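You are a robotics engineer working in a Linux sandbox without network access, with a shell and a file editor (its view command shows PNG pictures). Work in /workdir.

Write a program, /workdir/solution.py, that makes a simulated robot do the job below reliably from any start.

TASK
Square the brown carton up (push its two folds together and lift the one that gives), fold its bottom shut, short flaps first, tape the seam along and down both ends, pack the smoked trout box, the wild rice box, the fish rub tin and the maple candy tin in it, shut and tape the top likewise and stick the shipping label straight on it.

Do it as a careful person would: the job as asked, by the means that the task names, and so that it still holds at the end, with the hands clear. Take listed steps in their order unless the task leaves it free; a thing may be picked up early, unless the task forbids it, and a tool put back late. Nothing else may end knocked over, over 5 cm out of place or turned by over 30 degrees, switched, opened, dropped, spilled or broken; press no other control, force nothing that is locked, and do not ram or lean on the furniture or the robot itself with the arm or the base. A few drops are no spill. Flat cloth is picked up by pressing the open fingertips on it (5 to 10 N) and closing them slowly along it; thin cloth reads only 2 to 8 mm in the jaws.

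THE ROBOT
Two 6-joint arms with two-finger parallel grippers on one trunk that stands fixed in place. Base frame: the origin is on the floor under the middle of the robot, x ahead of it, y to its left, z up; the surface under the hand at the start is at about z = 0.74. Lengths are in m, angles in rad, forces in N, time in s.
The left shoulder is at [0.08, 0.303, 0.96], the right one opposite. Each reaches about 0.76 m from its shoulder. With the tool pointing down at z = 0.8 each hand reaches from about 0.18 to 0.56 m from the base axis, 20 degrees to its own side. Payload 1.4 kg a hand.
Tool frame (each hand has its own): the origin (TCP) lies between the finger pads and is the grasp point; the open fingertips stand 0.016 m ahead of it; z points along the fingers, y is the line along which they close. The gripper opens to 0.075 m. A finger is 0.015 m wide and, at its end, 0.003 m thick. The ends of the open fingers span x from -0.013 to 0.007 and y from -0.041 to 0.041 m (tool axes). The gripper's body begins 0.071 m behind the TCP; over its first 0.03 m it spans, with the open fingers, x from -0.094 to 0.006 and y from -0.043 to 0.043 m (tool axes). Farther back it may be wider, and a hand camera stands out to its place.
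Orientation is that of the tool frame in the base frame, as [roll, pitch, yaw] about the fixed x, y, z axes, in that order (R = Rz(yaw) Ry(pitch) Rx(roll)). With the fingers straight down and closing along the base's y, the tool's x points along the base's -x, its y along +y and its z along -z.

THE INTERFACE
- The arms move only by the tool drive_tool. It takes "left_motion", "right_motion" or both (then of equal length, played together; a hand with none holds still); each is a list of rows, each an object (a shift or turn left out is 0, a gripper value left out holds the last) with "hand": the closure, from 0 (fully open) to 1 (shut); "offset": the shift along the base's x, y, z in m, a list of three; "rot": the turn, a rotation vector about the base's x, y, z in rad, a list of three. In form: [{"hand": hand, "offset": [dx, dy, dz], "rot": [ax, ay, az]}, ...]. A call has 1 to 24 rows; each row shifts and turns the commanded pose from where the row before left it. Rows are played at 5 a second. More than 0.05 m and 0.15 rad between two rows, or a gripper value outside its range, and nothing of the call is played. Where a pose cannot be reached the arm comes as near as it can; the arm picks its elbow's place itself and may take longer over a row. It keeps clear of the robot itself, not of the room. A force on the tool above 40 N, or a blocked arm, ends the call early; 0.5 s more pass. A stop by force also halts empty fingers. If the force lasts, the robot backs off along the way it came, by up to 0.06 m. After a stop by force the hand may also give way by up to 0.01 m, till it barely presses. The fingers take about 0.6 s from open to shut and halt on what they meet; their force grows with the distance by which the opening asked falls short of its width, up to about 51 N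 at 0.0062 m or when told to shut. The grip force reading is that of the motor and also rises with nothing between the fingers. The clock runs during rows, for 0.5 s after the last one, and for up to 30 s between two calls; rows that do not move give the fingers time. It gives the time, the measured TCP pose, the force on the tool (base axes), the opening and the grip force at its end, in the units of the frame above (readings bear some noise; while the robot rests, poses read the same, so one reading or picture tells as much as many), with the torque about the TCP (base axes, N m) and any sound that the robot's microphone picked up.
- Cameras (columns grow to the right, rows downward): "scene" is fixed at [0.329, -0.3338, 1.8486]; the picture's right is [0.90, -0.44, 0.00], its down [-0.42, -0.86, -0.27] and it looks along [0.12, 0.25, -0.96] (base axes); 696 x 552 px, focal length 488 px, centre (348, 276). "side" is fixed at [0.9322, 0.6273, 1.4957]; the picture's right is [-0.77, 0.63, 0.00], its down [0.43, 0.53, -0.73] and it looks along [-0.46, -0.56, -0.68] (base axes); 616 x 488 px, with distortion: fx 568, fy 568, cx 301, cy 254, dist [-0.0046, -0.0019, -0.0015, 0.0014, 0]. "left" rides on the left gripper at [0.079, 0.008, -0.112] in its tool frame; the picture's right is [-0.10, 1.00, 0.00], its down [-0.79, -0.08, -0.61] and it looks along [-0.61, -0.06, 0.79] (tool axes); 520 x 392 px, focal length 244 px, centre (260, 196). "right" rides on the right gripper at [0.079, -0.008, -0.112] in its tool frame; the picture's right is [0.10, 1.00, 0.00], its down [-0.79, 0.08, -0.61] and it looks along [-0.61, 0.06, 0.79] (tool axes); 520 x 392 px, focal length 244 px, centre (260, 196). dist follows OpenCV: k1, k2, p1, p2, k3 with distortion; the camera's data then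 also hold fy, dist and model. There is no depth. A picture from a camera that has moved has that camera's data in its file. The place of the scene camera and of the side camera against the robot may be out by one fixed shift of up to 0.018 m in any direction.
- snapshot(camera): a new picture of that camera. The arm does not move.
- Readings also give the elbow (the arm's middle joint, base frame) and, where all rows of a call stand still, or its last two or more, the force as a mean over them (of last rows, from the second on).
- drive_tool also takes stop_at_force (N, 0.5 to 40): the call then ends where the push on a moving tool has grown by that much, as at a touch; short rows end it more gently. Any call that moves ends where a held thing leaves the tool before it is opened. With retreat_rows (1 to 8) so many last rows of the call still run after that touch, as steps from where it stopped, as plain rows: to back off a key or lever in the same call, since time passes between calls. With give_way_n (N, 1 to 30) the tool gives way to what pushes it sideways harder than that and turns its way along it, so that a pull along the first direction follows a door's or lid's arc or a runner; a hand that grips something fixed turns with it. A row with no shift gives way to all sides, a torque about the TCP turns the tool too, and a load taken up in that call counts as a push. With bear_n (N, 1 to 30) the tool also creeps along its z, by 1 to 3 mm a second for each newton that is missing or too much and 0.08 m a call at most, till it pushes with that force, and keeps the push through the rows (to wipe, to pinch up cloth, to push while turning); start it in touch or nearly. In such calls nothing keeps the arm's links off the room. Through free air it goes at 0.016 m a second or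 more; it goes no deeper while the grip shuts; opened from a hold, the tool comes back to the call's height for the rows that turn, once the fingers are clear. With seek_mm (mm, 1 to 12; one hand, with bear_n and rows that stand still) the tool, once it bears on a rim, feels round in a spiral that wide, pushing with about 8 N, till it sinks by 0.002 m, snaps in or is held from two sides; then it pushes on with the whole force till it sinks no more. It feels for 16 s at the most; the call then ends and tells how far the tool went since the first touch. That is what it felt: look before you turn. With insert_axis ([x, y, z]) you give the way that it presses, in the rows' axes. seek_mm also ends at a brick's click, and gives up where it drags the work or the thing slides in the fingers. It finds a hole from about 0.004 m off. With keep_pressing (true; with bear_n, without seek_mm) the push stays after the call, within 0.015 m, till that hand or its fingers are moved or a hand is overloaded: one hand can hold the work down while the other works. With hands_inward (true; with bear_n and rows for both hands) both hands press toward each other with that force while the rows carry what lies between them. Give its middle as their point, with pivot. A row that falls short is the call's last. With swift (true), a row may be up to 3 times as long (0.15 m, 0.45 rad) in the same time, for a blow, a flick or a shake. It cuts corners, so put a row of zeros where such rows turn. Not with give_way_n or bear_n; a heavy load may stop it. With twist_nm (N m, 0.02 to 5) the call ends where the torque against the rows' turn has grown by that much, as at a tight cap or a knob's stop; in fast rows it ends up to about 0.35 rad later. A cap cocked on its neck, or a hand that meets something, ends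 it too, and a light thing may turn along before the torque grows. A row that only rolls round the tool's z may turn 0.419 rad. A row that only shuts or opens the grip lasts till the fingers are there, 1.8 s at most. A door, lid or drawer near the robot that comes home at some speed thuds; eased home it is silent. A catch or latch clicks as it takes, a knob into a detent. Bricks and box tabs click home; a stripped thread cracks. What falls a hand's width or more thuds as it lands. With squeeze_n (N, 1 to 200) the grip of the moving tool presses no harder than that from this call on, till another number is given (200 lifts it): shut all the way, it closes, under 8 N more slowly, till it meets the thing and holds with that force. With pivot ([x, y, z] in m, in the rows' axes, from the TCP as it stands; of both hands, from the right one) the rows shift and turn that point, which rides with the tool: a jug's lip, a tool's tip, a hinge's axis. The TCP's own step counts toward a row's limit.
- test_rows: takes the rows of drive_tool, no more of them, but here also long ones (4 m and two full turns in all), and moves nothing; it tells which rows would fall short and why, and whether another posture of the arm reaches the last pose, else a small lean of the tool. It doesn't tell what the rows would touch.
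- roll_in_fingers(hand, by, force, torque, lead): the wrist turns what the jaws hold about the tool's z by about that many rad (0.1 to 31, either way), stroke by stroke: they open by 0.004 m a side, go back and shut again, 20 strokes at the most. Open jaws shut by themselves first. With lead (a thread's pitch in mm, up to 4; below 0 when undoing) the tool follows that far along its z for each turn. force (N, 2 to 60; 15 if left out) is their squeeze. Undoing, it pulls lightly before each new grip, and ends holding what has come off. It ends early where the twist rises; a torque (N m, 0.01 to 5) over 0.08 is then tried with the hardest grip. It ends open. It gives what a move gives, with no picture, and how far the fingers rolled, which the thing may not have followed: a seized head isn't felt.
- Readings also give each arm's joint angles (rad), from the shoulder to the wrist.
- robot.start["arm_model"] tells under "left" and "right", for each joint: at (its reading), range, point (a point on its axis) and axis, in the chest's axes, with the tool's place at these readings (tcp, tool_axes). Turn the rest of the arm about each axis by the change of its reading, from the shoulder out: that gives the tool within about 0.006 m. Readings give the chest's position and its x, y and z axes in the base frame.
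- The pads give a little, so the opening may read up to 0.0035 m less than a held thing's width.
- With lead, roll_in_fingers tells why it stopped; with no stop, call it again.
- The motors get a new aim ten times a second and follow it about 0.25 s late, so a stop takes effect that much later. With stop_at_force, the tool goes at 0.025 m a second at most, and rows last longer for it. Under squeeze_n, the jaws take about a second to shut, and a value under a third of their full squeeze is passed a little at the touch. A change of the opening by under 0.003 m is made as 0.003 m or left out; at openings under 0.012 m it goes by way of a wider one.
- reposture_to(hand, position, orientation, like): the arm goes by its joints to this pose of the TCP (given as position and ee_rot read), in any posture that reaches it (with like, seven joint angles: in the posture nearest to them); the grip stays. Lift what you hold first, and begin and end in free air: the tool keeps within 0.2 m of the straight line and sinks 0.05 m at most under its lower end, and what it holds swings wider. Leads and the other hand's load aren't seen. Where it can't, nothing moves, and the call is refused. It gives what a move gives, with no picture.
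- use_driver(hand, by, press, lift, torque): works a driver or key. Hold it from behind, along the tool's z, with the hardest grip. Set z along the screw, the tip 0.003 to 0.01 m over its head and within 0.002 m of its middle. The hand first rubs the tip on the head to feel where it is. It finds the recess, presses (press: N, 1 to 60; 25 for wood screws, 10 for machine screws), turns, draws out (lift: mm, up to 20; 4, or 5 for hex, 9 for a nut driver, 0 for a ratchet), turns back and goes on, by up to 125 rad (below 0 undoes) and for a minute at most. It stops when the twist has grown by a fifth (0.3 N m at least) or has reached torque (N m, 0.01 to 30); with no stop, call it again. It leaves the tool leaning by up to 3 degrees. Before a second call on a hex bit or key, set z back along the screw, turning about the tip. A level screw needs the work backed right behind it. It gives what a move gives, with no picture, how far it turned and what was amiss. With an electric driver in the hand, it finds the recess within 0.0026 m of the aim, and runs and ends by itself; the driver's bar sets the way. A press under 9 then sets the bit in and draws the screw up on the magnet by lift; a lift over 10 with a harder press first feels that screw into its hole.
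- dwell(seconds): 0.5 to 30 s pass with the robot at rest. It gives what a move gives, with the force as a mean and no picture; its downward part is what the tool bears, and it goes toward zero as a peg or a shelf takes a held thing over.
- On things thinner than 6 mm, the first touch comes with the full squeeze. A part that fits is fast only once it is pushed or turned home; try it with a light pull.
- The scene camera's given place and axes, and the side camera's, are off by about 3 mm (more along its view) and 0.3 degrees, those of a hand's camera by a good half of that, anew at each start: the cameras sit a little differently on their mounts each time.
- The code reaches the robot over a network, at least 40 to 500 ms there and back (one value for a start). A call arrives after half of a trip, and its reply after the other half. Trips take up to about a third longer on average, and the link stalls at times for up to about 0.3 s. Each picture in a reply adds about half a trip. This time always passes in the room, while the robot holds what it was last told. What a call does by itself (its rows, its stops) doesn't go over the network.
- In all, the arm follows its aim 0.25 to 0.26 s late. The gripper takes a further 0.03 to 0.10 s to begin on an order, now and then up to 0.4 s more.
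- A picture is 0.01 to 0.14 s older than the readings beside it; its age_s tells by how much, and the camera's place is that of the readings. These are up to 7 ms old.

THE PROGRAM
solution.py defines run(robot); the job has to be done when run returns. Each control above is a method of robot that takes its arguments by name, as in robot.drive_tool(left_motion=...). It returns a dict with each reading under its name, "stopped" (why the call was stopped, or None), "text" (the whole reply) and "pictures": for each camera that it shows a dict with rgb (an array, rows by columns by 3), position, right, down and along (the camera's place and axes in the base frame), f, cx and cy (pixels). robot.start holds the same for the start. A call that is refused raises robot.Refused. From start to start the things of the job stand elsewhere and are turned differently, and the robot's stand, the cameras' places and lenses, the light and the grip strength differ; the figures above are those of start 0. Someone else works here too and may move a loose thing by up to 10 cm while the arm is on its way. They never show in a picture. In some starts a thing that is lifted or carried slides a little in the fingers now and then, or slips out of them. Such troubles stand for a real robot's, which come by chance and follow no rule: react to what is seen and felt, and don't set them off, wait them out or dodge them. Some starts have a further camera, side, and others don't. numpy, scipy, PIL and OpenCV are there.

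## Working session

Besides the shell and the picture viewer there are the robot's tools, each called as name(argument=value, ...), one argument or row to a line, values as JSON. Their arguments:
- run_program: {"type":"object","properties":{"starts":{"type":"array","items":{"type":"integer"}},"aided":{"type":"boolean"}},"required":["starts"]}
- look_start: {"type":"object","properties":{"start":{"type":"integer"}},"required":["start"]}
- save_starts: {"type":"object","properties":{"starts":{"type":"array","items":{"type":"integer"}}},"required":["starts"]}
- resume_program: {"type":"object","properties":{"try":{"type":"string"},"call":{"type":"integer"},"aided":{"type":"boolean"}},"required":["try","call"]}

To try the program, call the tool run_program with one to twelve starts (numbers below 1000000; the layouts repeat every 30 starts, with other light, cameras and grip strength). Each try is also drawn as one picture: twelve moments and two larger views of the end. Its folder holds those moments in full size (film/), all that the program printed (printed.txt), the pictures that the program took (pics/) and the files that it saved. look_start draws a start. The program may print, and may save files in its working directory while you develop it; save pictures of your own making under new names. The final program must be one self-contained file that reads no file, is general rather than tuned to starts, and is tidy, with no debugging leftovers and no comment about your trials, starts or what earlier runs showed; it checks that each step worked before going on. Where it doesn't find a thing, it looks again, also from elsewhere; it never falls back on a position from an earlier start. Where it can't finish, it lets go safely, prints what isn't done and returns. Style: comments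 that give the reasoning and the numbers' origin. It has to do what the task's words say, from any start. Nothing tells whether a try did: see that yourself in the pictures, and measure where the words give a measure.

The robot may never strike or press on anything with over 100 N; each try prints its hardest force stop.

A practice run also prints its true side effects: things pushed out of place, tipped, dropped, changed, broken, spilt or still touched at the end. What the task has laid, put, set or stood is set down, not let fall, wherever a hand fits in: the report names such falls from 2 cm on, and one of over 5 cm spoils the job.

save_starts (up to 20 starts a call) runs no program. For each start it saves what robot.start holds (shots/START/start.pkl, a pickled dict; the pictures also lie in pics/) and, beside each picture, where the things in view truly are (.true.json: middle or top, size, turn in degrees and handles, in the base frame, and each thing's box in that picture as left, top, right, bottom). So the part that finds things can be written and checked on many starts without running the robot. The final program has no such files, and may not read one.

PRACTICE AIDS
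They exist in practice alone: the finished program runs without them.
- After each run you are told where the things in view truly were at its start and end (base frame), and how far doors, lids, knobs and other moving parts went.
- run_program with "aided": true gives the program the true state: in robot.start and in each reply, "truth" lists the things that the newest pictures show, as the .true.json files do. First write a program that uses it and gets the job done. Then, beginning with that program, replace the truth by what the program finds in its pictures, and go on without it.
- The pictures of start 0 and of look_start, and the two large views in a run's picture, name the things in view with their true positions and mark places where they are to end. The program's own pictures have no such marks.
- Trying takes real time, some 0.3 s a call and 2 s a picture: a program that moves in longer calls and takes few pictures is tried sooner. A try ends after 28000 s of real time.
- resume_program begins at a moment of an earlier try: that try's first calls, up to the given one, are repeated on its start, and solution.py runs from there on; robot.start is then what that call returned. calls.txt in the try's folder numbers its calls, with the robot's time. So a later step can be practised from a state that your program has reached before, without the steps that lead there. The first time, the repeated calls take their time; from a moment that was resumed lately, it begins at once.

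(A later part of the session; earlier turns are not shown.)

```bash
cd /workdir && cat parts/10_geometry* parts/20_motion*
```

```text
# ---------------------------------------------------------------- geometry

X, Y, Z = np.eye(3)
ZERO = np.zeros(3)
SIDE = {"left": 1, "right": -1}
TABLE = 0.74


class Failed(Exception):
    """A step did not work."""


class Stopped(Failed):
    """The robot stopped an arm."""


def vec(*values):
    return np.array(values, float)


def norm(v):
    return float(np.linalg.norm(v))


def unit(v):
    return v / np.linalg.norm(v)


def at_height(p, z):
    return vec(p[0], p[1], z)


def ahead(heading):
    a = math.radians(heading)
    return vec(math.cos(a), math.sin(a), 0)


def heading_of(v):
    return math.degrees(math.atan2(v[1], v[0]))


def wrap(angle, period=360):
    return (angle + period / 2) % period - period / 2


def spin(rotation_vector):
    return cv2.Rodrigues(np.asarray(rotation_vector, float))[0]


def rotvec(R):
    return cv2.Rodrigues(R)[0].ravel()


def turn(axis, degrees):
    return spin(axis * math.radians(degrees))


def frame(z, x):
    """Axes with the given z, and with x as near to the given x as can be."""
    z = unit(z)
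    x = unit(x - z * (x @ z))
    return np.stack([x, np.cross(z, x), z], 1)


DOWN = frame(-Z, -X)


def down(yaw=0, pitch=0, roll=0):
    """Fingers down, their tips leaning by pitch towards ahead(yaw) and by roll to its left."""
    return turn(Z, yaw) @ turn(X, roll) @ turn(Y, -pitch) @ DOWN


def tip_at(p, R, x=0.0, y=0.0):
    """The TCP that brings the point (x, y) of the fingers' ends, 0.016 ahead of it, to p."""
    return p - R @ vec(x, y, 0.016)


def closure(opening):
    return 1 - opening / 0.075


# ---------------------------------------------------------------- kinematics

# The chain of robot.start["arm_model"], with the upper arm upright and the rest pointing ahead
# at zero. Its third joint is fixed, which leaves six. Each link is the one after its joint.
JOINT_AXES = (Z, Y, Y, Y, Z, X)
LINKS = (vec(0.02, 0, 0), vec(0, 0, 0.264), vec(0.245, 0, 0.06), vec(0.074, 0, 0), ZERO,
         vec(0.1663, 0, -0.044))
TOOL_AT_ZERO = frame(X, -Z)
LOWEST = vec(-2.5, -1.536, -1.536, -1.536, -1.536, -2.059)
HIGHEST = vec(2.5, 2.059, 1.483, 1.536, 1.536, 2.059)
STRETCH = 0.514  # from shoulder to wrist, with the elbow 0.2 rad short of straight
CAMERA = vec(0.087, 0, -0.122)  # in the tool frame: its housing, a ball of 0.017 m
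PLATE_EDGE = 0.16  # the plate that bears the arms ends here; it spans y = +-0.45 at z = 0.85


def shoulder(hand):
    return vec(0.06, 0.3 * SIDE[hand], 0.96)


def chain(hand, q):
    """The TCP, the tool's axes, and a point and the direction of each joint's axis."""
    p, R, points, axes = shoulder(hand), np.eye(3), [], []
    for angle, axis, link in zip(q, JOINT_AXES, LINKS):
        points.append(p)
        axes.append(R @ axis)
        R = R @ spin(axis * angle)
        p = p + R @ link
    return p, R @ TOOL_AT_ZERO, np.array(points), np.array(axes)


def forward(hand, q):
    return chain(hand, q)[:2]


def inverse(hand, p, R):
    """Joint angles for a pose, or for the nearest at full stretch; and the reach that is to spare."""
    M = R @ TOOL_AT_ZERO.T
    x, y, z = p - M @ LINKS[5] - shoulder(hand)
    azimuth = math.atan2(y, x)
    M = spin(-Z * azimuth) @ M
    pitch = math.atan2(-M[2, 0], M[0, 0])
    out = math.hypot(x, y) - LINKS[0][0] - LINKS[3][0] * math.cos(pitch)
    up = z + LINKS[3][0] * math.sin(pitch)
    upper, fore = LINKS[1][2], math.hypot(*LINKS[2])
    distance = math.hypot(out, up)
    bend = math.acos(max(-1, (min(distance, STRETCH) ** 2 - upper ** 2 - fore ** 2) / (2 * upper * fore)))
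    lift = math.atan2(out, up) - math.atan2(fore * math.sin(bend), upper + fore * math.cos(bend))
    elbow = bend - math.atan2(LINKS[2][0], LINKS[2][2])
    q = vec(azimuth, lift, elbow, wrap(pitch - lift - elbow, 2 * math.pi),
            math.asin(max(-1, min(1, M[1, 0]))), math.atan2(-M[1, 2], M[1, 1]))
    return q, STRETCH - distance


def joint_torques(hand, q, forces):
    """The joints' torques from forces, given as (place in the tool's frame, force)."""
    p, R, points, axes = chain(hand, q)
    return sum((np.cross(p + R @ place - points, force) * axes).sum(1) for place, force in forces)


# ---------------------------------------------------------------- motion

# A joint trails its command by torque / STIFFNESS and by its FRICTION band: both follow from
# commanded against read joint angles. Beyond the reading it gives way by FLEX, as the hand
# cameras show. The hand's weight, and its place in the tool frame, serve only for that sag.
STIFFNESS = vec(80, 80, 80, 10, 10, 10)
FRICTION = vec(0.0045, 0.009, 0.008, 0.008, 0.009, 0.007)
FLEX = np.radians([0, 0.1, 0.09, 0.4, 0.8, 0])
HAND_WEIGHT = (vec(-0.032, 0, -0.11), -7.5 * Z)
FINGERTIPS = vec(0, 0, 0.012)
LADEN_FRICTION = vec(0, 0.017, 0.015, 0.037, 0, 0)  # of the joints that lift, under the tape gun

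# A waypoint: the true pose, the closure, and the force to press with. None keeps the last.
Way = namedtuple("Way", "p R grip push", defaults=[None] * 4)


class Arm:
    """One arm: turns true poses into commands, and readings into true poses."""

    def __init__(self, hand, reading):
        self.hand = hand
        self.offsets, self.shift = np.zeros(6), ZERO  # true less read; set by calibrate()
        self.load, self.contact = (ZERO, 0.0), FINGERTIPS
        self.origin = None  # the pose at which it took what it carries
        self.daring = 1.0  # the share of the bounds in aim() that it uses
        self.update(reading)
        self.restart()

    def update(self, reading):
        roll, pitch, yaw = reading[self.hand + "_ee_rot"]
        self.read_pose = (vec(*reading[self.hand + "_position"]),
                          spin(Z * yaw) @ spin(Y * pitch) @ spin(X * roll))
        self.read_q = inverse(self.hand, *self.read_pose)[0]
        self.opening = reading[self.hand + "_grip_width"]

    def restart(self):
        """Go on from where the arm is."""
        self.take_stop()
        self.push, self.rubbing, self.trim = ZERO, np.zeros(6), np.zeros(6)
        self.q, (self.p, self.R) = self.true_q(), self.pose()

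    def take_stop(self):
        """A stop makes the pose of that moment the command. A load then draws the arm down from it."""
        self.sent = forward(self.hand, self.read_q + 0.75 * self.bearing(self.read_q) / STIFFNESS)
        self.unsure = True

    def find_command(self):
        """After a stop the command is in some doubt. At rest in free air, the lag shows its error."""
        p, R = self.pose()
        if self.unsure and (norm(p - self.p) > 0.005 or norm(rotvec(R @ self.R.T)) > 0.03):
            self.sent = (self.sent[0] + p - self.p, R @ self.R.T @ self.sent[1])
        self.unsure = False

    def bearing(self, q):
        place, weight = self.load
        return joint_torques(self.hand, q, [(place, weight * Z)])

    def pressing(self, q):
        return joint_torques(self.hand, q, [(self.contact, self.push)])

    def sag(self, q):
        return FLEX * (joint_torques(self.hand, q, [HAND_WEIGHT]) - self.bearing(q) - self.pressing(q))

    def true_q(self):
        return self.read_q + self.offsets + self.sag(self.read_q)

    def pose(self):
        p, R = forward(self.hand, self.true_q())
        return p + self.shift, R

    def lag(self):
        """Where the TCP is, less where it should be."""
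        return self.pose()[0] - self.p

    def plan(self):
        return Way(self.p, self.R, None, self.push)

    def carry(self, mass_at, weight):
        """Bear a weight that hangs at this point from here on."""
        self.load = (self.R.T @ (mass_at - self.p), weight)

    def aim(self, p, R, push):
        """The pose to command so that the tool comes to rest at p, R and presses with push.

        The robot takes an arm for blocked that gets 0.1 m or 0.41 rad from its command, so the push
        is cut back before that. In free air the bound is 0.28 rad at the end of a call. Near that, a
        second command is given to end a call with. It leaves part of the load to the joints' friction.
        """
        q = inverse(self.hand, p - self.shift, R)[0]
        # A joint's friction changes sides within 0.002 rad of turning back.
        self.rubbing = np.clip(self.rubbing + (q - self.q) / 0.002, -1, 1)
        self.trim = self.trim * math.exp(-norm(q - self.q) / 0.8)  # it holds near where it was found
        self.q, self.p, self.R, self.push = q, p, R, push
        rest = q - self.offsets - self.sag(q)
        free = rest + self.bearing(q) / STIFFNESS + FRICTION * self.rubbing + self.trim
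        lead, read = self.pressing(q) / STIFFNESS, forward(self.hand, rest)[0]
        bounds = vec(0.092, 0.086, 0.36 if self.load[1] else 0.385) * self.daring  # a laden wrist strays more
        for part in np.linspace(1, 0, 41):
            command = forward(self.hand, np.clip(free + part * lead, LOWEST + 0.005, HIGHEST - 0.005))
            twist = norm(rotvec(command[1] @ R.T))
            if np.all((norm(command[0] - p), norm(command[0] - read), twist) < bounds):
                break
        if not self.load[1] or norm(push) > 3 or twist < 0.215:
            return command, None
        return command, forward(self.hand, free + lead + (LADEN_FRICTION > 0) * (LADEN_FRICTION - FRICTION * self.rubbing))

    def margin(self, p, R):
        """How far a pose is from the arm's limits, in rad; 0.01 m counts as 0.08 rad."""
        q, spare = inverse(self.hand, p - self.shift, R)
        x, y, z = p + R @ CAMERA
        clear = max(x - PLATE_EDGE - 0.015, abs(y) - 0.47, z - 1.04)  # of the plate and the shoulder
        return min((q - self.offsets - LOWEST).min(), (HIGHEST - q + self.offsets).min(), 8 * spare, 8 * clear)

    def leaned(self, p, R):
        """R, leaned away from the shoulder by as little as it takes to reach p with ease."""
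        axis = np.cross(unit(at_height(p - shoulder(self.hand), 0)), Z)
        return max((turn(axis, lean) @ R for lean in range(0, 62, 2)), key=lambda Q: min(self.margin(p, Q), 0.12))

    def raised(self, p, R, grip=None):
        """A waypoint in free air, where the tool may lean if it has to."""
        return Way(p, self.leaned(p, R), grip, ZERO)

    def rise(self, z):
        return self.raised(at_height(self.p, max(z, self.p[2])), self.R)

    def swing(self, *goals):
        """Waypoints that go to each goal by turning all joints evenly."""
        q, ways = self.q, []
        for goal in goals:
            end = inverse(self.hand, goal.p - self.shift, goal.R)[0]
            for f in np.linspace(0, 1, 2 + int(np.abs(end - q).max() / 0.12))[1:]:
                p, R = forward(self.hand, q + (end - q) * f)
                ways.append(Way(p + self.shift, R, goal.grip, ZERO))
            q = end
        return ways


class Rig:
    """Both arms and the cameras."""

    def __init__(self, robot):
        self.robot = robot
        self.arms = {hand: Arm(hand, robot.start) for hand in SIDE}
        self.left, self.right = self.arms["left"], self.arms["right"]
        self.mounts = {camera: np.zeros(6) for camera in ("scene", *SIDE)}
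        self.doubted = []  # see still_there()

    def call(self, control, **arguments):
        try:
            reply = getattr(self.robot, control)(**arguments)
        except self.robot.Refused as refusal:
            raise Failed(f"a call was refused ({refusal})")
        if "left_position" in reply:
            for arm in self.arms.values():
                arm.update(reply)
        return reply

    def move(self, left=None, right=None, step=0.03, swivel=0.11, hold=0):
        """Lead the hands through their waypoints in step, then stay for hold rows."""
        lists = {self.arms[hand]: ways if isinstance(ways, list) else [ways]
                 for hand, ways in (("left", left), ("right", right)) if ways is not None}
        plans = [{arm: arm.plan() for arm in lists}]
        for ways in itertools.zip_longest(*lists.values(), fillvalue=Way()):
            legs, count = {}, 1
            for (arm, (p, R, _, push)), way in zip(plans[-1].items(), ways):
                shift = ZERO if way.p is None else way.p - p
                twist = ZERO if way.R is None else rotvec(way.R @ R.T)
                extra = ZERO if way.push is None else way.push - push
                legs[arm] = (p, R, push, shift, twist, extra, way.grip)
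                # Forces grow by 2 N a row at most.
                count = max(count, math.ceil(max(norm(shift) / step, norm(twist) / swivel, norm(extra) / 2) - 1e-6))
            plans += [{arm: Way(p + shift * f, spin(twist * f) @ R, grip, push + extra * f)
                       for arm, (p, R, push, shift, twist, extra, grip) in legs.items()}
                      for f in np.arange(1, count + 1) / count]
        plans = plans[1:] + plans[-1:] * hold
        mishaps = 0
        while plans:
            stopped, hand, plans = self.play(plans)
            if stopped:
                # A held thing "leaves" when a flap slides off the fingers, too; true losses show in
                # the opening. Arms this soft reach the force limit only in the jolt of a touch. And
                # one that is "blocked" while it presses has merely been led too far.
                too_far = "blocked" in stopped and hand and norm(plans[0][self.arms[hand]].push) > 3
                mishaps += "held thing left" not in stopped
                if not hand or mishaps > 1 or not (too_far or "held thing left" in stopped or "passed its limit" in stopped):
                    for arm in self.arms.values():
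                        arm.restart()
                    raise Stopped(f"an arm stopped ({stopped})")
                if too_far:
                    self.arms[hand].daring *= 0.92
                # The stop also takes the push from an arm that was holding still.
                plans = [{arm: plan.get(arm, arm.plan()) for arm in self.arms.values()} for plan in plans]
                for arm in self.arms.values():
                    arm.take_stop()

    def play(self, plans):
        """Send the plans in calls of 24 rows of 0.05 m and 0.15 rad.

        Returns why the robot stopped, if it did, the hand at fault, and the plans that are left.
        """
        def add(row, source):
            """Go as far towards the row as one row may; say whether that is all the way."""
            gaps = {arm: (p - arm.sent[0], rotvec(R @ arm.sent[1].T), grip) for arm, ((p, R), _, grip) in row.items()}
            parts = max(1, *(math.ceil(max(norm(shift) / 0.049, norm(twist) / 0.148)) for shift, twist, _ in gaps.values()))
            for arm, (shift, twist, grip) in gaps.items():
                step = {"offset": (shift / parts).tolist(), "rot": (twist / parts).tolist()}
                motions[arm].append(step if grip is None else dict(step, hand=float(grip)))
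                arm.sent = (arm.sent[0] + shift / parts, spin(twist / parts) @ arm.sent[1])
            sources.append(source)
            return parts == 1

        rows = [{arm: (*arm.aim(p, R, push), grip) for arm, (p, R, grip, push) in plan.items()} for plan in plans]
        easing, done = any(eased for row in rows for _, eased, _ in row.values()), 0
        while done < len(rows):
            motions, sources = {arm: [] for arm in rows[0]}, []
            while done < len(rows) and len(sources) < 24 - 3 * easing:
                done += add(rows[done], done)
            last = rows[sources[-1]]
            if any(eased for _, eased, _ in last.values()):  # two rows to get there first
                for row in (last, last, {arm: (eased or pose, None, grip) for arm, (pose, eased, grip) in last.items()}):
                    add(row, sources[-1])
            reply = self.call("drive_tool", **{arm.hand + "_motion": m for arm, m in motions.items()})
            for arm in motions:
                arm.unsure |= "out of reach" in reply["text"]
            if reply["stopped"]:
                at = re.search(r"row (\d+) \((left|right)", reply["stopped"])
                return reply["stopped"], at and at[2], plans[sources[int(at[1]) - 1] if at else 0:]
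        return None, None, []

    def travel(self, left=None, right=None):
        """A quick move through free air."""
        self.move(left, right, step=0.045, swivel=0.14)

    def settle(self, *hands):
        """In free air: take out what the joints' friction has left, down to 2 mm and a degree."""
        for _ in range(2):
            ways = {}
            for hand in hands:
                arm = self.arms[hand]
                p, R = arm.pose()
                if norm(p - arm.p) > 0.002 or norm(rotvec(R @ arm.R.T)) > 0.015:
                    error = arm.q - arm.true_q()
                    off = np.abs(error) > 0.002
                    arm.rubbing = np.where(off, np.sign(error), arm.rubbing)
                    arm.trim = np.clip(arm.trim + np.where(off, 0.8 * error, 0), -0.04, 0.04)
                    ways[hand] = Way()
            if ways:
                self.move(**ways)

    def reach(self, step=0.015, **ways):
        """The last stretch to a grip. Say whether the fingers got there without meeting anything."""
        try:
            self.move(step=step, **ways)
            if all(norm(self.arms[hand].lag()) < 0.009 for hand in ways):
                self.settle(*ways)
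                return True
        except Stopped:
            pass
        return False

    def park(self, *hands):
        """Beside the trunk, where the scene camera sees past the arms."""
        goals = {hand: Way(vec(0.16, 0.58 * SIDE[hand], 1.0), down(75 * SIDE[hand])) for hand in hands}
        ways = {hand: self.arms[hand].swing(goal) for hand, goal in goals.items()
                if norm(self.arms[hand].p - goal.p) > 0.02}
        if ways:
            self.travel(**ways)
            for hand in ways:
                self.arms[hand].find_command()

    def look(self, camera="scene"):
        picture = self.call("snapshot", camera=camera)["pictures"][camera]
        view = View(picture, self.arms.get(camera))
        return view.corrected(self.mounts[camera], self.arms.get(camera))


class View:
    """A picture and its camera. Axes: right, down, along."""

    def __init__(self, picture, arm):
        self.rgb, self.f = np.asarray(picture["rgb"]), picture["f"]
        self.centre = vec(picture["cx"], picture["cy"]) - 0.5  # counted from a pixel's middle
        self.p, self.R = vec(*picture["position"]), frame(vec(*picture["along"]), vec(*picture["right"]))
        self.hand = arm.hand if arm else None
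        if arm:
            p, R = arm.read_pose
            self.mount = (R.T @ (self.p - p), R.T @ self.R)
            self.q = arm.read_q + arm.sag(arm.read_q)
        else:
            self.mount = (self.p, self.R)

    def place(self, error, offsets=None, shift=None):
        """The camera's pose for an error (shift, turn) of its mount and for its arm's errors."""
        p, R = self.mount[0] + error[:3], spin(error[3:]) @ self.mount[1]
        if self.hand:
            tcp, tool = forward(self.hand, self.q + offsets)
            return tcp + shift + tool @ p, tool @ R
        return p, R

    def corrected(self, error, arm):
        self.p, self.R = self.place(error, arm.offsets, arm.shift) if arm else self.place(error)
        return self

    def project(self, points):
        seen = (np.asarray(points) - self.p) @ self.R
        return self.centre + self.f * seen[..., :2] / np.maximum(seen[..., 2:], 0.01)

    def bearings(self, pixels):
        flat = (np.asarray(pixels, float) - self.centre) / self.f
        rays = np.concatenate([flat, np.ones_like(flat[..., :1])], -1)
        return rays / np.linalg.norm(rays, axis=-1, keepdims=True)

    def on_plane(self, pixels, z):
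        rays = self.bearings(pixels) @ self.R.T
        return self.p + rays * (z - self.p[2]) / rays[..., 2:]
```

```bash
cd /workdir && cat parts/50_room* parts/60_clear*
```

```text
# ---------------------------------------------------------------- room on the table

CELL = 0.005
GRID = np.stack(np.meshgrid(np.arange(0.1, 0.9, CELL), np.arange(-0.85, 0.85, CELL), TABLE, indexing="ij"), -1)[:, :, 0]

# Where the carton is worked on: the places at which both arms reach all that each step needs.
FLAT_AT = Place(vec(0.42, 0.02, TABLE), 0)
STAND_AT = Place(vec(0.43, 0.02, TABLE), 0)
SHUT_AT = Place(vec(0.45, -0.105, TABLE), 5)
FOLDED_AT = Place(vec(0.442, -0.108, TABLE), -4)  # folding the long flaps may push it this far
TURNED_AT = Place(vec(0.41, -0.05, TABLE), 4)
PACK_AT = Place(vec(0.40, 0.02, TABLE), 0)
GOODS_FROM_Y = 0.29  # to the right of this the left hand works low over the table

GUN_MASS, GUN_WEIGHT = vec(0.115, 0.005, 0), 4.2  # from how far the arm sags under it
TAPING_GRIP = 0.055  # from the handle's middle towards the roll
GUN_PLAN = GUN_SHAPE + [np.vstack([drum(0.018, 0, 0) + ROLLER, block(0.03, 0.035, 0, 0) + (0.09, 0.02, 0)])]
# Discs (x, y, radius) that cover the gun and the open fingers at its handle, and the hand above them.
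GUN_DISCS = [(-0.05, 0, 0.014), (-0.02, 0, 0.014), (0.035, 0.028, 0.014), (0.035, -0.028, 0.014),
             (0.06, 0.03, 0.02), (*ROLL[:2], 0.056), (0.2, -0.01, 0.028), (*ROLLER[:2], 0.018)]
GUN_HAND_DISCS = [(-0.01, 0, 0.055), (0.05, 0, 0.05), (0.137, 0, 0.02), (-0.06, 0, 0.02)]


def cells(points):
    return np.clip(np.round((points - GRID[0, 0])[..., :2] / CELL).astype(int), 0, np.subtract(GRID.shape[:2], 1))


def footprint(solids):
    mask = np.zeros(GRID.shape[:2], np.uint8)
    for solid in solids:
        cv2.fillConvexPoly(mask, cv2.convexHull(cells(solid)[:, ::-1].astype(np.int32)), 1)
    return mask > 0


def gaps_to(mask):
    """Each cell's distance from a mask; below zero inside it."""
    return (ndimage.distance_transform_edt(~mask) - ndimage.distance_transform_edt(mask)) * CELL


def room(gaps, p, heading, discs):
    """The least gap that discs leave when placed at p, or at each of many points p."""
    R = turn(Z, heading)
    return np.min([gaps[tuple(np.moveaxis(cells(p + R @ vec(x, y, 0)), -1, 0))] - r for x, y, r in discs], 0)


class Bench:
    """The table's extent, what stands fixed on it, and where the loose things were last seen."""

    def __init__(self, views, flat, gun, label, goods):
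        self.flat, self.gun, self.label, self.goods = flat, gun, label, goods
        self.gun_home, self.stand, self.carton = gun, None, None
        votes = 0
        for view in views:
            # From afar a hand camera would take the blue wall behind the table's edge for table.
            near = np.linalg.norm(GRID - view.p, axis=-1) < 0.6
            votes += sample(Colours(view).table, view.project(GRID)) * (near if view.hand else 2)
        bare = ndimage.binary_opening(votes >= 2, iterations=2)
        loose = gaps_to(footprint(put(FLAT_SHAPE, flat) + put(GUN_PLAN, gun) + self.solids_of_goods())) < 0.025
        patches, _ = ndimage.label(bare | loose)
        top = footprint([GRID[bare & (patches == np.argmax(np.bincount(patches[bare])))]])
        self.fixed = ndimage.binary_opening(top & ~bare & ~loose, iterations=3) | footprint(put(FEEDER_PLAN, label))
        self.inside = gaps_to(~top)

    def solids_of_goods(self, but=None):
        return [put(shape_of(good), place)[0] for good, place in self.goods.items() if good is not but]

    def gaps(self, solids):
        return gaps_to(self.fixed | footprint(solids))

    def flat_moves(self):
        """The slides that take the flat carton to its place: (from, to, heading of the two hands).

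        The hands stay left and right of it, within 50 degrees, so a large turn goes in parts.
        """
        place, moves = self.flat, []
        while not moves or abs(place.heading) > 1e-6:
            hands = wrap(place.heading, 90)
            heading = wrap(place.heading + np.clip(-place.heading, -50 - hands, 50 - hands))
            p = FLAT_AT.p
            if abs(heading) > 1e-6:  # keep its corners' circle clear, and its middle on the table
                choices = FLAT_AT.p + np.outer(np.arange(-0.1, 0.06, 0.01), X)
                spare = np.minimum(room(self.gaps([]), choices, 0, [(0, 0, math.hypot(*FLAT_HALF))]),
                                   room(self.inside, choices, 0, [(0, 0, 0.12)]))
                p = choices[np.argmax(spare)]
            moves.append((place, Place(p, heading), hands))
            place = moves[-1][1]
        return moves

    def flat_sweep(self):
        """What the flat carton, and the fingers at its edges, pass over on those slides."""
        solids = []
        for start, end, hands in self.flat_moves():
            half = half_between_hands(start, hands)
            for f in np.linspace(0, 1, 9):
                p, change = start.p + (end.p - start.p) * f, wrap(end.heading - start.heading) * f
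                solids += put(FLAT_SHAPE, Place(p, start.heading + change))
                solids += put([block(0.04, half + 0.045, 0, 0)], Place(p, hands + change))
        return solids

    def gun_stand(self, arm):
        """Where to lay the gun so that it is out of the way and can be held from either end.

        Taping needs the hand turned half round from how it first reaches the gun. The wrist has
        both turns only when the gun lies across the arm.
        """
        at_work = put(shut(TABLE), SHUT_AT) + put(shut(TABLE), FOLDED_AT)
        low, high = self.gaps(self.flat_sweep() + at_work), gaps_to(footprint(at_work))
        high = np.minimum(high, GRID[..., 0] - PLATE_EDGE + 0.015)
        points = GRID[:90:2, 20:160:2].reshape(-1, 3)
        choices = []
        for heading in range(-120, -39, 5):
            # The wrist's motor stands out from the hand, away from the shoulder, at the rim's height.
            wrist = points + ahead(heading) * (TAPING_GRIP + LINKS[5][2])
            out = (wrist - shoulder("right")) * (1, 1, 0)
            motor = wrist + 0.06 * out / np.linalg.norm(out, axis=1, keepdims=True)
            spare = np.min([room(low, points, heading, GUN_DISCS),
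                            room(high, points, heading, GUN_HAND_DISCS) - 0.005,
                            room(high, motor, heading, [(0, 0, 0.04)]),
                            room(self.inside, points, heading, [(*GUN_MASS[:2], 0.02), (*ROLLER[:2], -0.01)])], 0)
            # More than 25 mm of room gains nothing; then nearer to the seam's start is better.
            merit = np.minimum(spare, 0.025) - 0.02 * np.linalg.norm(points - (0.27, -0.25, TABLE), axis=1)
            choices += [(m, Place(p, heading)) for m, p in zip(merit, points) if m > -0.01]
        for _, place in sorted(choices, key=lambda choice: -choice[0]):
            holds = [gun_hold(place, taping) for taping in (False, True)]
            if min(arm.margin(p + Z * lift, R) for p, R in holds for lift in (0, 0.1)) > 0.06:
                return place
        raise Failed("there is no room to lay the gun ready")


def half_between_hands(flat, hands):
    """From the flat carton's middle to the edges that hands of this heading push on."""
    return FLAT_HALF[1] if abs(wrap(flat.heading - hands, 180)) < 45 else FLAT_HALF[0]


def gun_hold(place, taping, pitch=12):
    """The tool on the gun's handle, as near to the heavy roll as the fingers' shape allows."""
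    p = at_height(place.p, GUN_AXIS + 0.002)
    if taping:
        return p + ahead(place.heading) * TAPING_GRIP, down(place.heading + 180)
    return p + ahead(place.heading) * 0.03, down(place.heading, pitch)


# How a good is held: the tool's yaw against the good's heading, its pitch, and how far the TCP is
# short of the good's middle and under its top.
Hold = namedtuple("Hold", "yaw pitch short sink")

# In the carton the camera's stalk rests over a flap's edge, so the TCP gets no lower than 0.802.
# The goods are therefore held by their very top, and the boxes by their near end, far end down.
PACKING_HOLDS = {TROUT: (18, 0.045, -0.005), RICE: (0, 0.035, -0.001), FISH_RUB: (4, 0, -0.005), MAPLE: (4, 0, -0.005)}


def holds_of(good, place, packing):
    """The ways to hold a good, each with a cost for being less sure."""
    if is_tin(good):
        yaws = [(yaw - place.heading, abs(yaw) / 30) for yaw in range(-90, 91, 10)]
    else:  # closing on a box turns it into line
        yaws = [(end + off, abs(off)) for end in (0, 180) for off in ([0] if packing else (0, -12, 12, -25, 25, -35, 35))]
    if packing:
        return [(Hold(yaw, *PACKING_HOLDS[good]), cost) for yaw, cost in yaws]
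    return [(Hold(yaw, pitch, short, 0.004), cost + pitch / 4 + short * 200) for yaw, cost in yaws
            for pitch in range(0, 59, 4) for short in ([0] if is_tin(good) else (0, 0.015, 0.03))]


def tool_on(good, place, hold):
    yaw = place.heading + hold.yaw
    return at_height(place.p - ahead(place.heading + round(hold.yaw / 180) * 180) * hold.short,
                     TABLE + good.height - hold.sink), down(yaw, hold.pitch)


def room_for_hold(arm, gaps, good, place, hold):
    """The least gap around the open fingers and a low camera; -1 if out of the arm's reach."""
    p, R = tool_on(good, place, hold)
    camera = p + R @ CAMERA
    if arm.margin(p, R) < 0.04 or camera[2] < TABLE + 0.022:
        return -1
    discs = [(x, y, 0.008) for x in (-0.01, 0.015) for y in (-0.042, 0.042)]
    if camera[2] < TABLE + 0.065:
        discs.append((-norm((camera - p)[:2]), 0, 0.02))
    return room(gaps, p, place.heading + hold.yaw, discs)


def best_hold(arm, bench, good, place, packing):
    gaps = bench.gaps(bench.solids_of_goods(but=good))
    rated = [(min(spare, 0.01) * 1000 - cost, hold) for hold, cost in holds_of(good, place, packing)
             for spare in [room_for_hold(arm, gaps, good, place, hold)] if spare > (0.002 if packing else -0.006)]
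    return max(rated, key=lambda pair: pair[0])[1] if rated else None


def discs_of(good):
    reach = (good.length - good.width) / 2
    return [(x, 0, good.width * (0.5 if is_tin(good) else 0.6)) for x in (-reach, 0, reach)]


def spot_for(arm, bench, good, hold, keep_out):
    """A free place, beyond keep_out, that this hold reaches and from which the good can be packed."""
    others = bench.gaps(bench.solids_of_goods(but=good))
    zone = np.minimum(keep_out, bench.inside)
    points = GRID[::2, ::2].reshape(-1, 3)
    points = points[np.linalg.norm((points - shoulder("left"))[:, :2], axis=1) < 0.5]
    choices = []
    for heading in (0, 30, -30, 60):
        # 25 mm beside a good leave room for an open finger.
        spare = np.minimum(room(zone, points, heading, discs_of(good)) + 0.02, room(others, points, heading, discs_of(good)))
        merit = np.minimum(spare, 0.04) - 0.02 * np.linalg.norm(points - (0.4, 0.36, TABLE), axis=1) - abs(heading) * 2e-5
        choices += [(m, Place(p, heading)) for m, s, p in zip(merit, spare, points) if s > 0.025]
    for _, place in sorted(choices, key=lambda choice: -choice[0]):
        holds = (hold._replace(yaw=0), Hold(0, *PACKING_HOLDS[good]))
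        # With 15 mm of reach to spare, as it will not come down just there.
        farther = Place(place.p + unit(at_height(place.p - shoulder("left"), 0)) * 0.015, place.heading)
        if min(room_for_hold(arm, others, good, at, h) for h in holds for at in (place, farther)) > 0.003:
            return place
    raise Failed(f"there is no room to set the {good.name} aside")


# ---------------------------------------------------------------- making room

def survey(rig):
    """Calibrate, and find the things of the job and the free parts of the table."""
    views = calibrate(rig)
    view = rig.look()
    flat = find(rig, "carton", spot_flat, "left", [FLAT_AT.p], view)
    gun = find(rig, "tape gun", spot_gun, "right", view=view)
    label = find(rig, "shipping label", spot_label, "right", view=view)
    goods = {good: find(rig, good.name, lambda v: spot_good(v, good, gun), "left", view=view) for good in GOODS}
    return Bench(views, flat, gun, label, goods)


def taping_hold(arm, gun):
    """None where the wrist has not the turn for it. Fingers that close a little out of line turn the gun."""
    p, R = gun_hold(gun, True)
    holds = [(p, turn(Z, off) @ R) for off in (0, -4, 4, -8, 8, -12, 12)]
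    return next((hold for hold in holds if arm.margin(*hold) > 0.02), None)


def take_gun(rig, bench, goal=None):
    """Grip the gun and lift it: for taping, or in a way that can also lay it at a goal."""
    arm, reached, pitch = rig.right, True, 0
    for _ in range(6):
        rig.park("right")
        bench.gun = find(rig, "tape gun", spot_gun, "right", [bench.gun.p])
        if goal:
            margins = {pitch: min(0.15, *(arm.margin(*gun_hold(at, False, pitch)) for at in (bench.gun, goal)))
                       for pitch in range(12, 41, 4)}
            pitch = max(margins, key=margins.get)
            hold = gun_hold(bench.gun, False, pitch) if margins[pitch] > -0.05 else None
        else:
            if not taping_hold(arm, bench.gun) or not (reached or lies_at(bench.gun, bench.stand)):
                move_gun(rig, bench, bench.stand)
            hold = taping_hold(arm, bench.gun)
        if not hold:
            raise Failed("the tape gun is out of reach")
        p, R = hold
        rig.travel(right=arm.swing(arm.raised(p + Z * 0.17, R, closure(0.055))) + [arm.raised(p + Z * 0.07, R)])
        rig.settle("right")
        if still_there(rig, GUN_SHAPE, bench.gun, "right") and (reached := rig.reach(right=Way(p, R))):
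            rig.move(right=Way(grip=1))
            if has_gun(rig):
                arm.carry(at_height(bench.gun.p, GUN_AXIS) + turn(Z, bench.gun.heading) @ GUN_MASS, GUN_WEIGHT)
                arm.origin = hold
                rig.move(right=[arm.raised(p + Z * 0.04, R), arm.raised(p + Z * 0.14, R)], step=0.02)
                if has_gun(rig):
                    return pitch
            let_go(rig, "right", 0.055)
        rig.move(right=arm.rise(0.95))
    raise Failed("the tape gun could not be taken")


def has_gun(rig):
    return 0.017 < rig.right.opening < 0.028  # its handle is 0.024 wide, and the pads give


def let_go(rig, hand, opening):
    """Take the weight off the arm first, or it would spring up as the fingers open."""
    arm = rig.arms[hand]
    arm.load, arm.contact, arm.origin = (ZERO, 0.0), FINGERTIPS, None
    rig.move(**{hand: Way(push=ZERO)})
    rig.move(**{hand: Way(grip=closure(opening))})


def set_down(rig, hand, p, R, opening, over=0.14):
    """Bring what the hand holds over the pose p, R, lower it there, let go and withdraw."""
    arm = rig.arms[hand]
    rig.move(**{hand: [arm.raised(p + Z * over, R), arm.raised(p + Z * 0.03, R)]})
    rig.settle(hand)
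    rig.move(**{hand: Way(p - Z * 0.002, R)}, step=0.012)
    let_go(rig, hand, opening)
    rig.move(**{hand: [arm.raised(p + Z * 0.05, R), arm.raised(p + Z * 0.17, R)]})


def lies_at(place, goal):
    return norm(place.p - goal.p) < 0.02 and abs(wrap(place.heading - goal.heading)) < 8


def move_gun(rig, bench, goal):
    for _ in range(3):
        pitch = take_gun(rig, bench, goal)
        set_down(rig, "right", *gun_hold(goal, False, pitch), 0.055)
        rig.park("right")
        bench.gun = find(rig, "tape gun", spot_gun, "right", [goal.p])
        if lies_at(bench.gun, goal):
            return
    raise Failed("the tape gun could not be laid in its place")


def lay_gun_ready(rig, bench):
    bench.stand = bench.gun_stand(rig.right)
    move_gun(rig, bench, bench.stand)


def look_at_goods(rig, bench):
    rig.park(*SIDE)
    view = rig.look()
    for good, last in bench.goods.items():
        bench.goods[good] = find(rig, good.name, lambda v: spot_good(v, good, bench.gun), "left", [last.p], view)


def take_good(rig, bench, good, hold):
    """Grip the good where it was last seen and lift it; say whether that worked."""
    arm, place = rig.left, bench.goods[good]
    p, R = tool_on(good, place, hold)
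    over = p - R[:, 2] * 0.05 + Z * 0.03
    rig.travel(left=arm.swing(arm.raised(at_height(over, 0.95), R, 0)) + [arm.raised(over, R)])
    rig.settle("left")
    if (still_there(rig, shape_of(good), place, "left")
            and rig.reach(left=[arm.raised(p - R[:, 2] * 0.02 + Z * 0.015, R), Way(p, R)])):
        rig.move(left=Way(grip=1))
        if has_good(rig, good):
            arm.carry(place.p, 1.0)  # each weighs about 4 oz
            arm.origin = (p, R)
            rig.move(left=[arm.raised(over, R), arm.raised(at_height(over, 0.88), R)], step=0.02)
            if has_good(rig, good):
                return True
        let_go(rig, "left", 0.075)
    rig.move(left=arm.rise(0.95))
    return False


def has_good(rig, good):
    return -0.006 < rig.left.opening - good.width < 0.003


def set_goods_aside(rig, bench, keep_out):
    """Move each good that is in the way, or that cannot be packed from where it lies."""
    for _ in range(14):
        look_at_goods(rig, bench)
        awkward = [good for good, place in bench.goods.items()
                   if room(keep_out, place.p, place.heading, discs_of(good)) < -0.005
                   or not best_hold(rig.left, bench, good, place, True)]
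        if not awkward:
            return
        # The nearest first: a steep hand reaching past them would touch them with its camera.
        awkward.sort(key=lambda good: norm(bench.goods[good].p - shoulder("left")))
        holds = [(good, best_hold(rig.left, bench, good, bench.goods[good], False)) for good in awkward]
        good, hold = next((pair for pair in holds if pair[1]), holds[0])
        if not hold:
            raise Failed(f"the {good.name} is out of reach")
        goal = spot_for(rig.left, bench, good, hold, keep_out)
        if take_good(rig, bench, good, hold):
            set_down(rig, "left", *tool_on(good, goal, hold._replace(yaw=0)), 0.075, over=0.1)
            bench.goods[good] = goal
    raise Failed("the goods could not be set aside")


def clear_table(rig, bench):
    set_goods_aside(rig, bench, np.minimum(gaps_to(footprint(bench.flat_sweep())) - 0.01, GRID[..., 1] - GOODS_FROM_Y))


def at_edges(rig, middle, heading, half, forward_by, up=0.0, push=0.0):
    """Both hands' shut fingers upright at opposite edges. The card is so low that they must brush the table."""
    ways = {}
    for hand, side in SIDE.items():
        out = ahead(heading + 90) * side
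        p = middle + ahead(heading) * forward_by + out * half + Z * up
        R = down(heading, 0, -8 * side)
        R = rig.arms[hand].leaned(tip_at(p, R), R)
        ways[hand] = Way(tip_at(p, R, 0.002), R, 1, -out * push - Z * (0 if up else 1.2))
    return ways


def together(*steps):
    return {hand: [ways[hand] for ways in steps] for hand in SIDE}


def slide_flat(rig, start, end, hands):
    """Clamp the flat carton between the fingertips, too lightly to open it, and slide it."""
    half, change = half_between_hands(start, hands) + 0.003, wrap(end.heading - start.heading)
    # The hands' cameras point at the robot, so the fingers keep 0.3 m from it as far as they can.
    nearest = min(start.p[0] - half * abs(ahead(hands)[1]), end.p[0] - half * abs(ahead(hands + change)[1]))
    forward_by = np.clip(0.3 - nearest, 0, 0.08)

    def fingers(f, gap=0.0, up=0.0, push=0.0):
        return at_edges(rig, start.p + (end.p - start.p) * f, hands + change * f, half + gap, forward_by, up, push)

    above = fingers(0, 0.015, 0.15)
    rig.travel(**{hand: rig.arms[hand].swing(above[hand]) for hand in SIDE})
    rig.move(**fingers(0, 0.015, 0.018))
    rig.settle(*SIDE)
    if still_there(rig, FLAT_SHAPE, start):
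        rig.move(**together(fingers(0, 0.012, 0.003), fingers(0, 0.008), fingers(0), fingers(0, push=2), fingers(0, push=4)), step=0.005)
        rig.move(**together(*(fingers(f, push=4) for f in np.linspace(0, 1, 7)[1:])), step=0.012, swivel=0.06)
        rig.move(**together(fingers(1), fingers(1, 0.012, 0.012)), step=0.01)
    rig.travel(**{hand: arm.rise(0.92) for hand, arm in rig.arms.items()})


def place_flat(rig, bench):
    for _ in range(7):
        rig.park(*SIDE)
        bench.flat = find(rig, "carton", spot_flat, "left", [bench.flat.p])
        if norm(bench.flat.p - FLAT_AT.p) < 0.02 and abs(bench.flat.heading) < 5:
            return
        slide_flat(rig, *bench.flat_moves()[0])
    raise Failed("the flat carton could not be slid into place")
```

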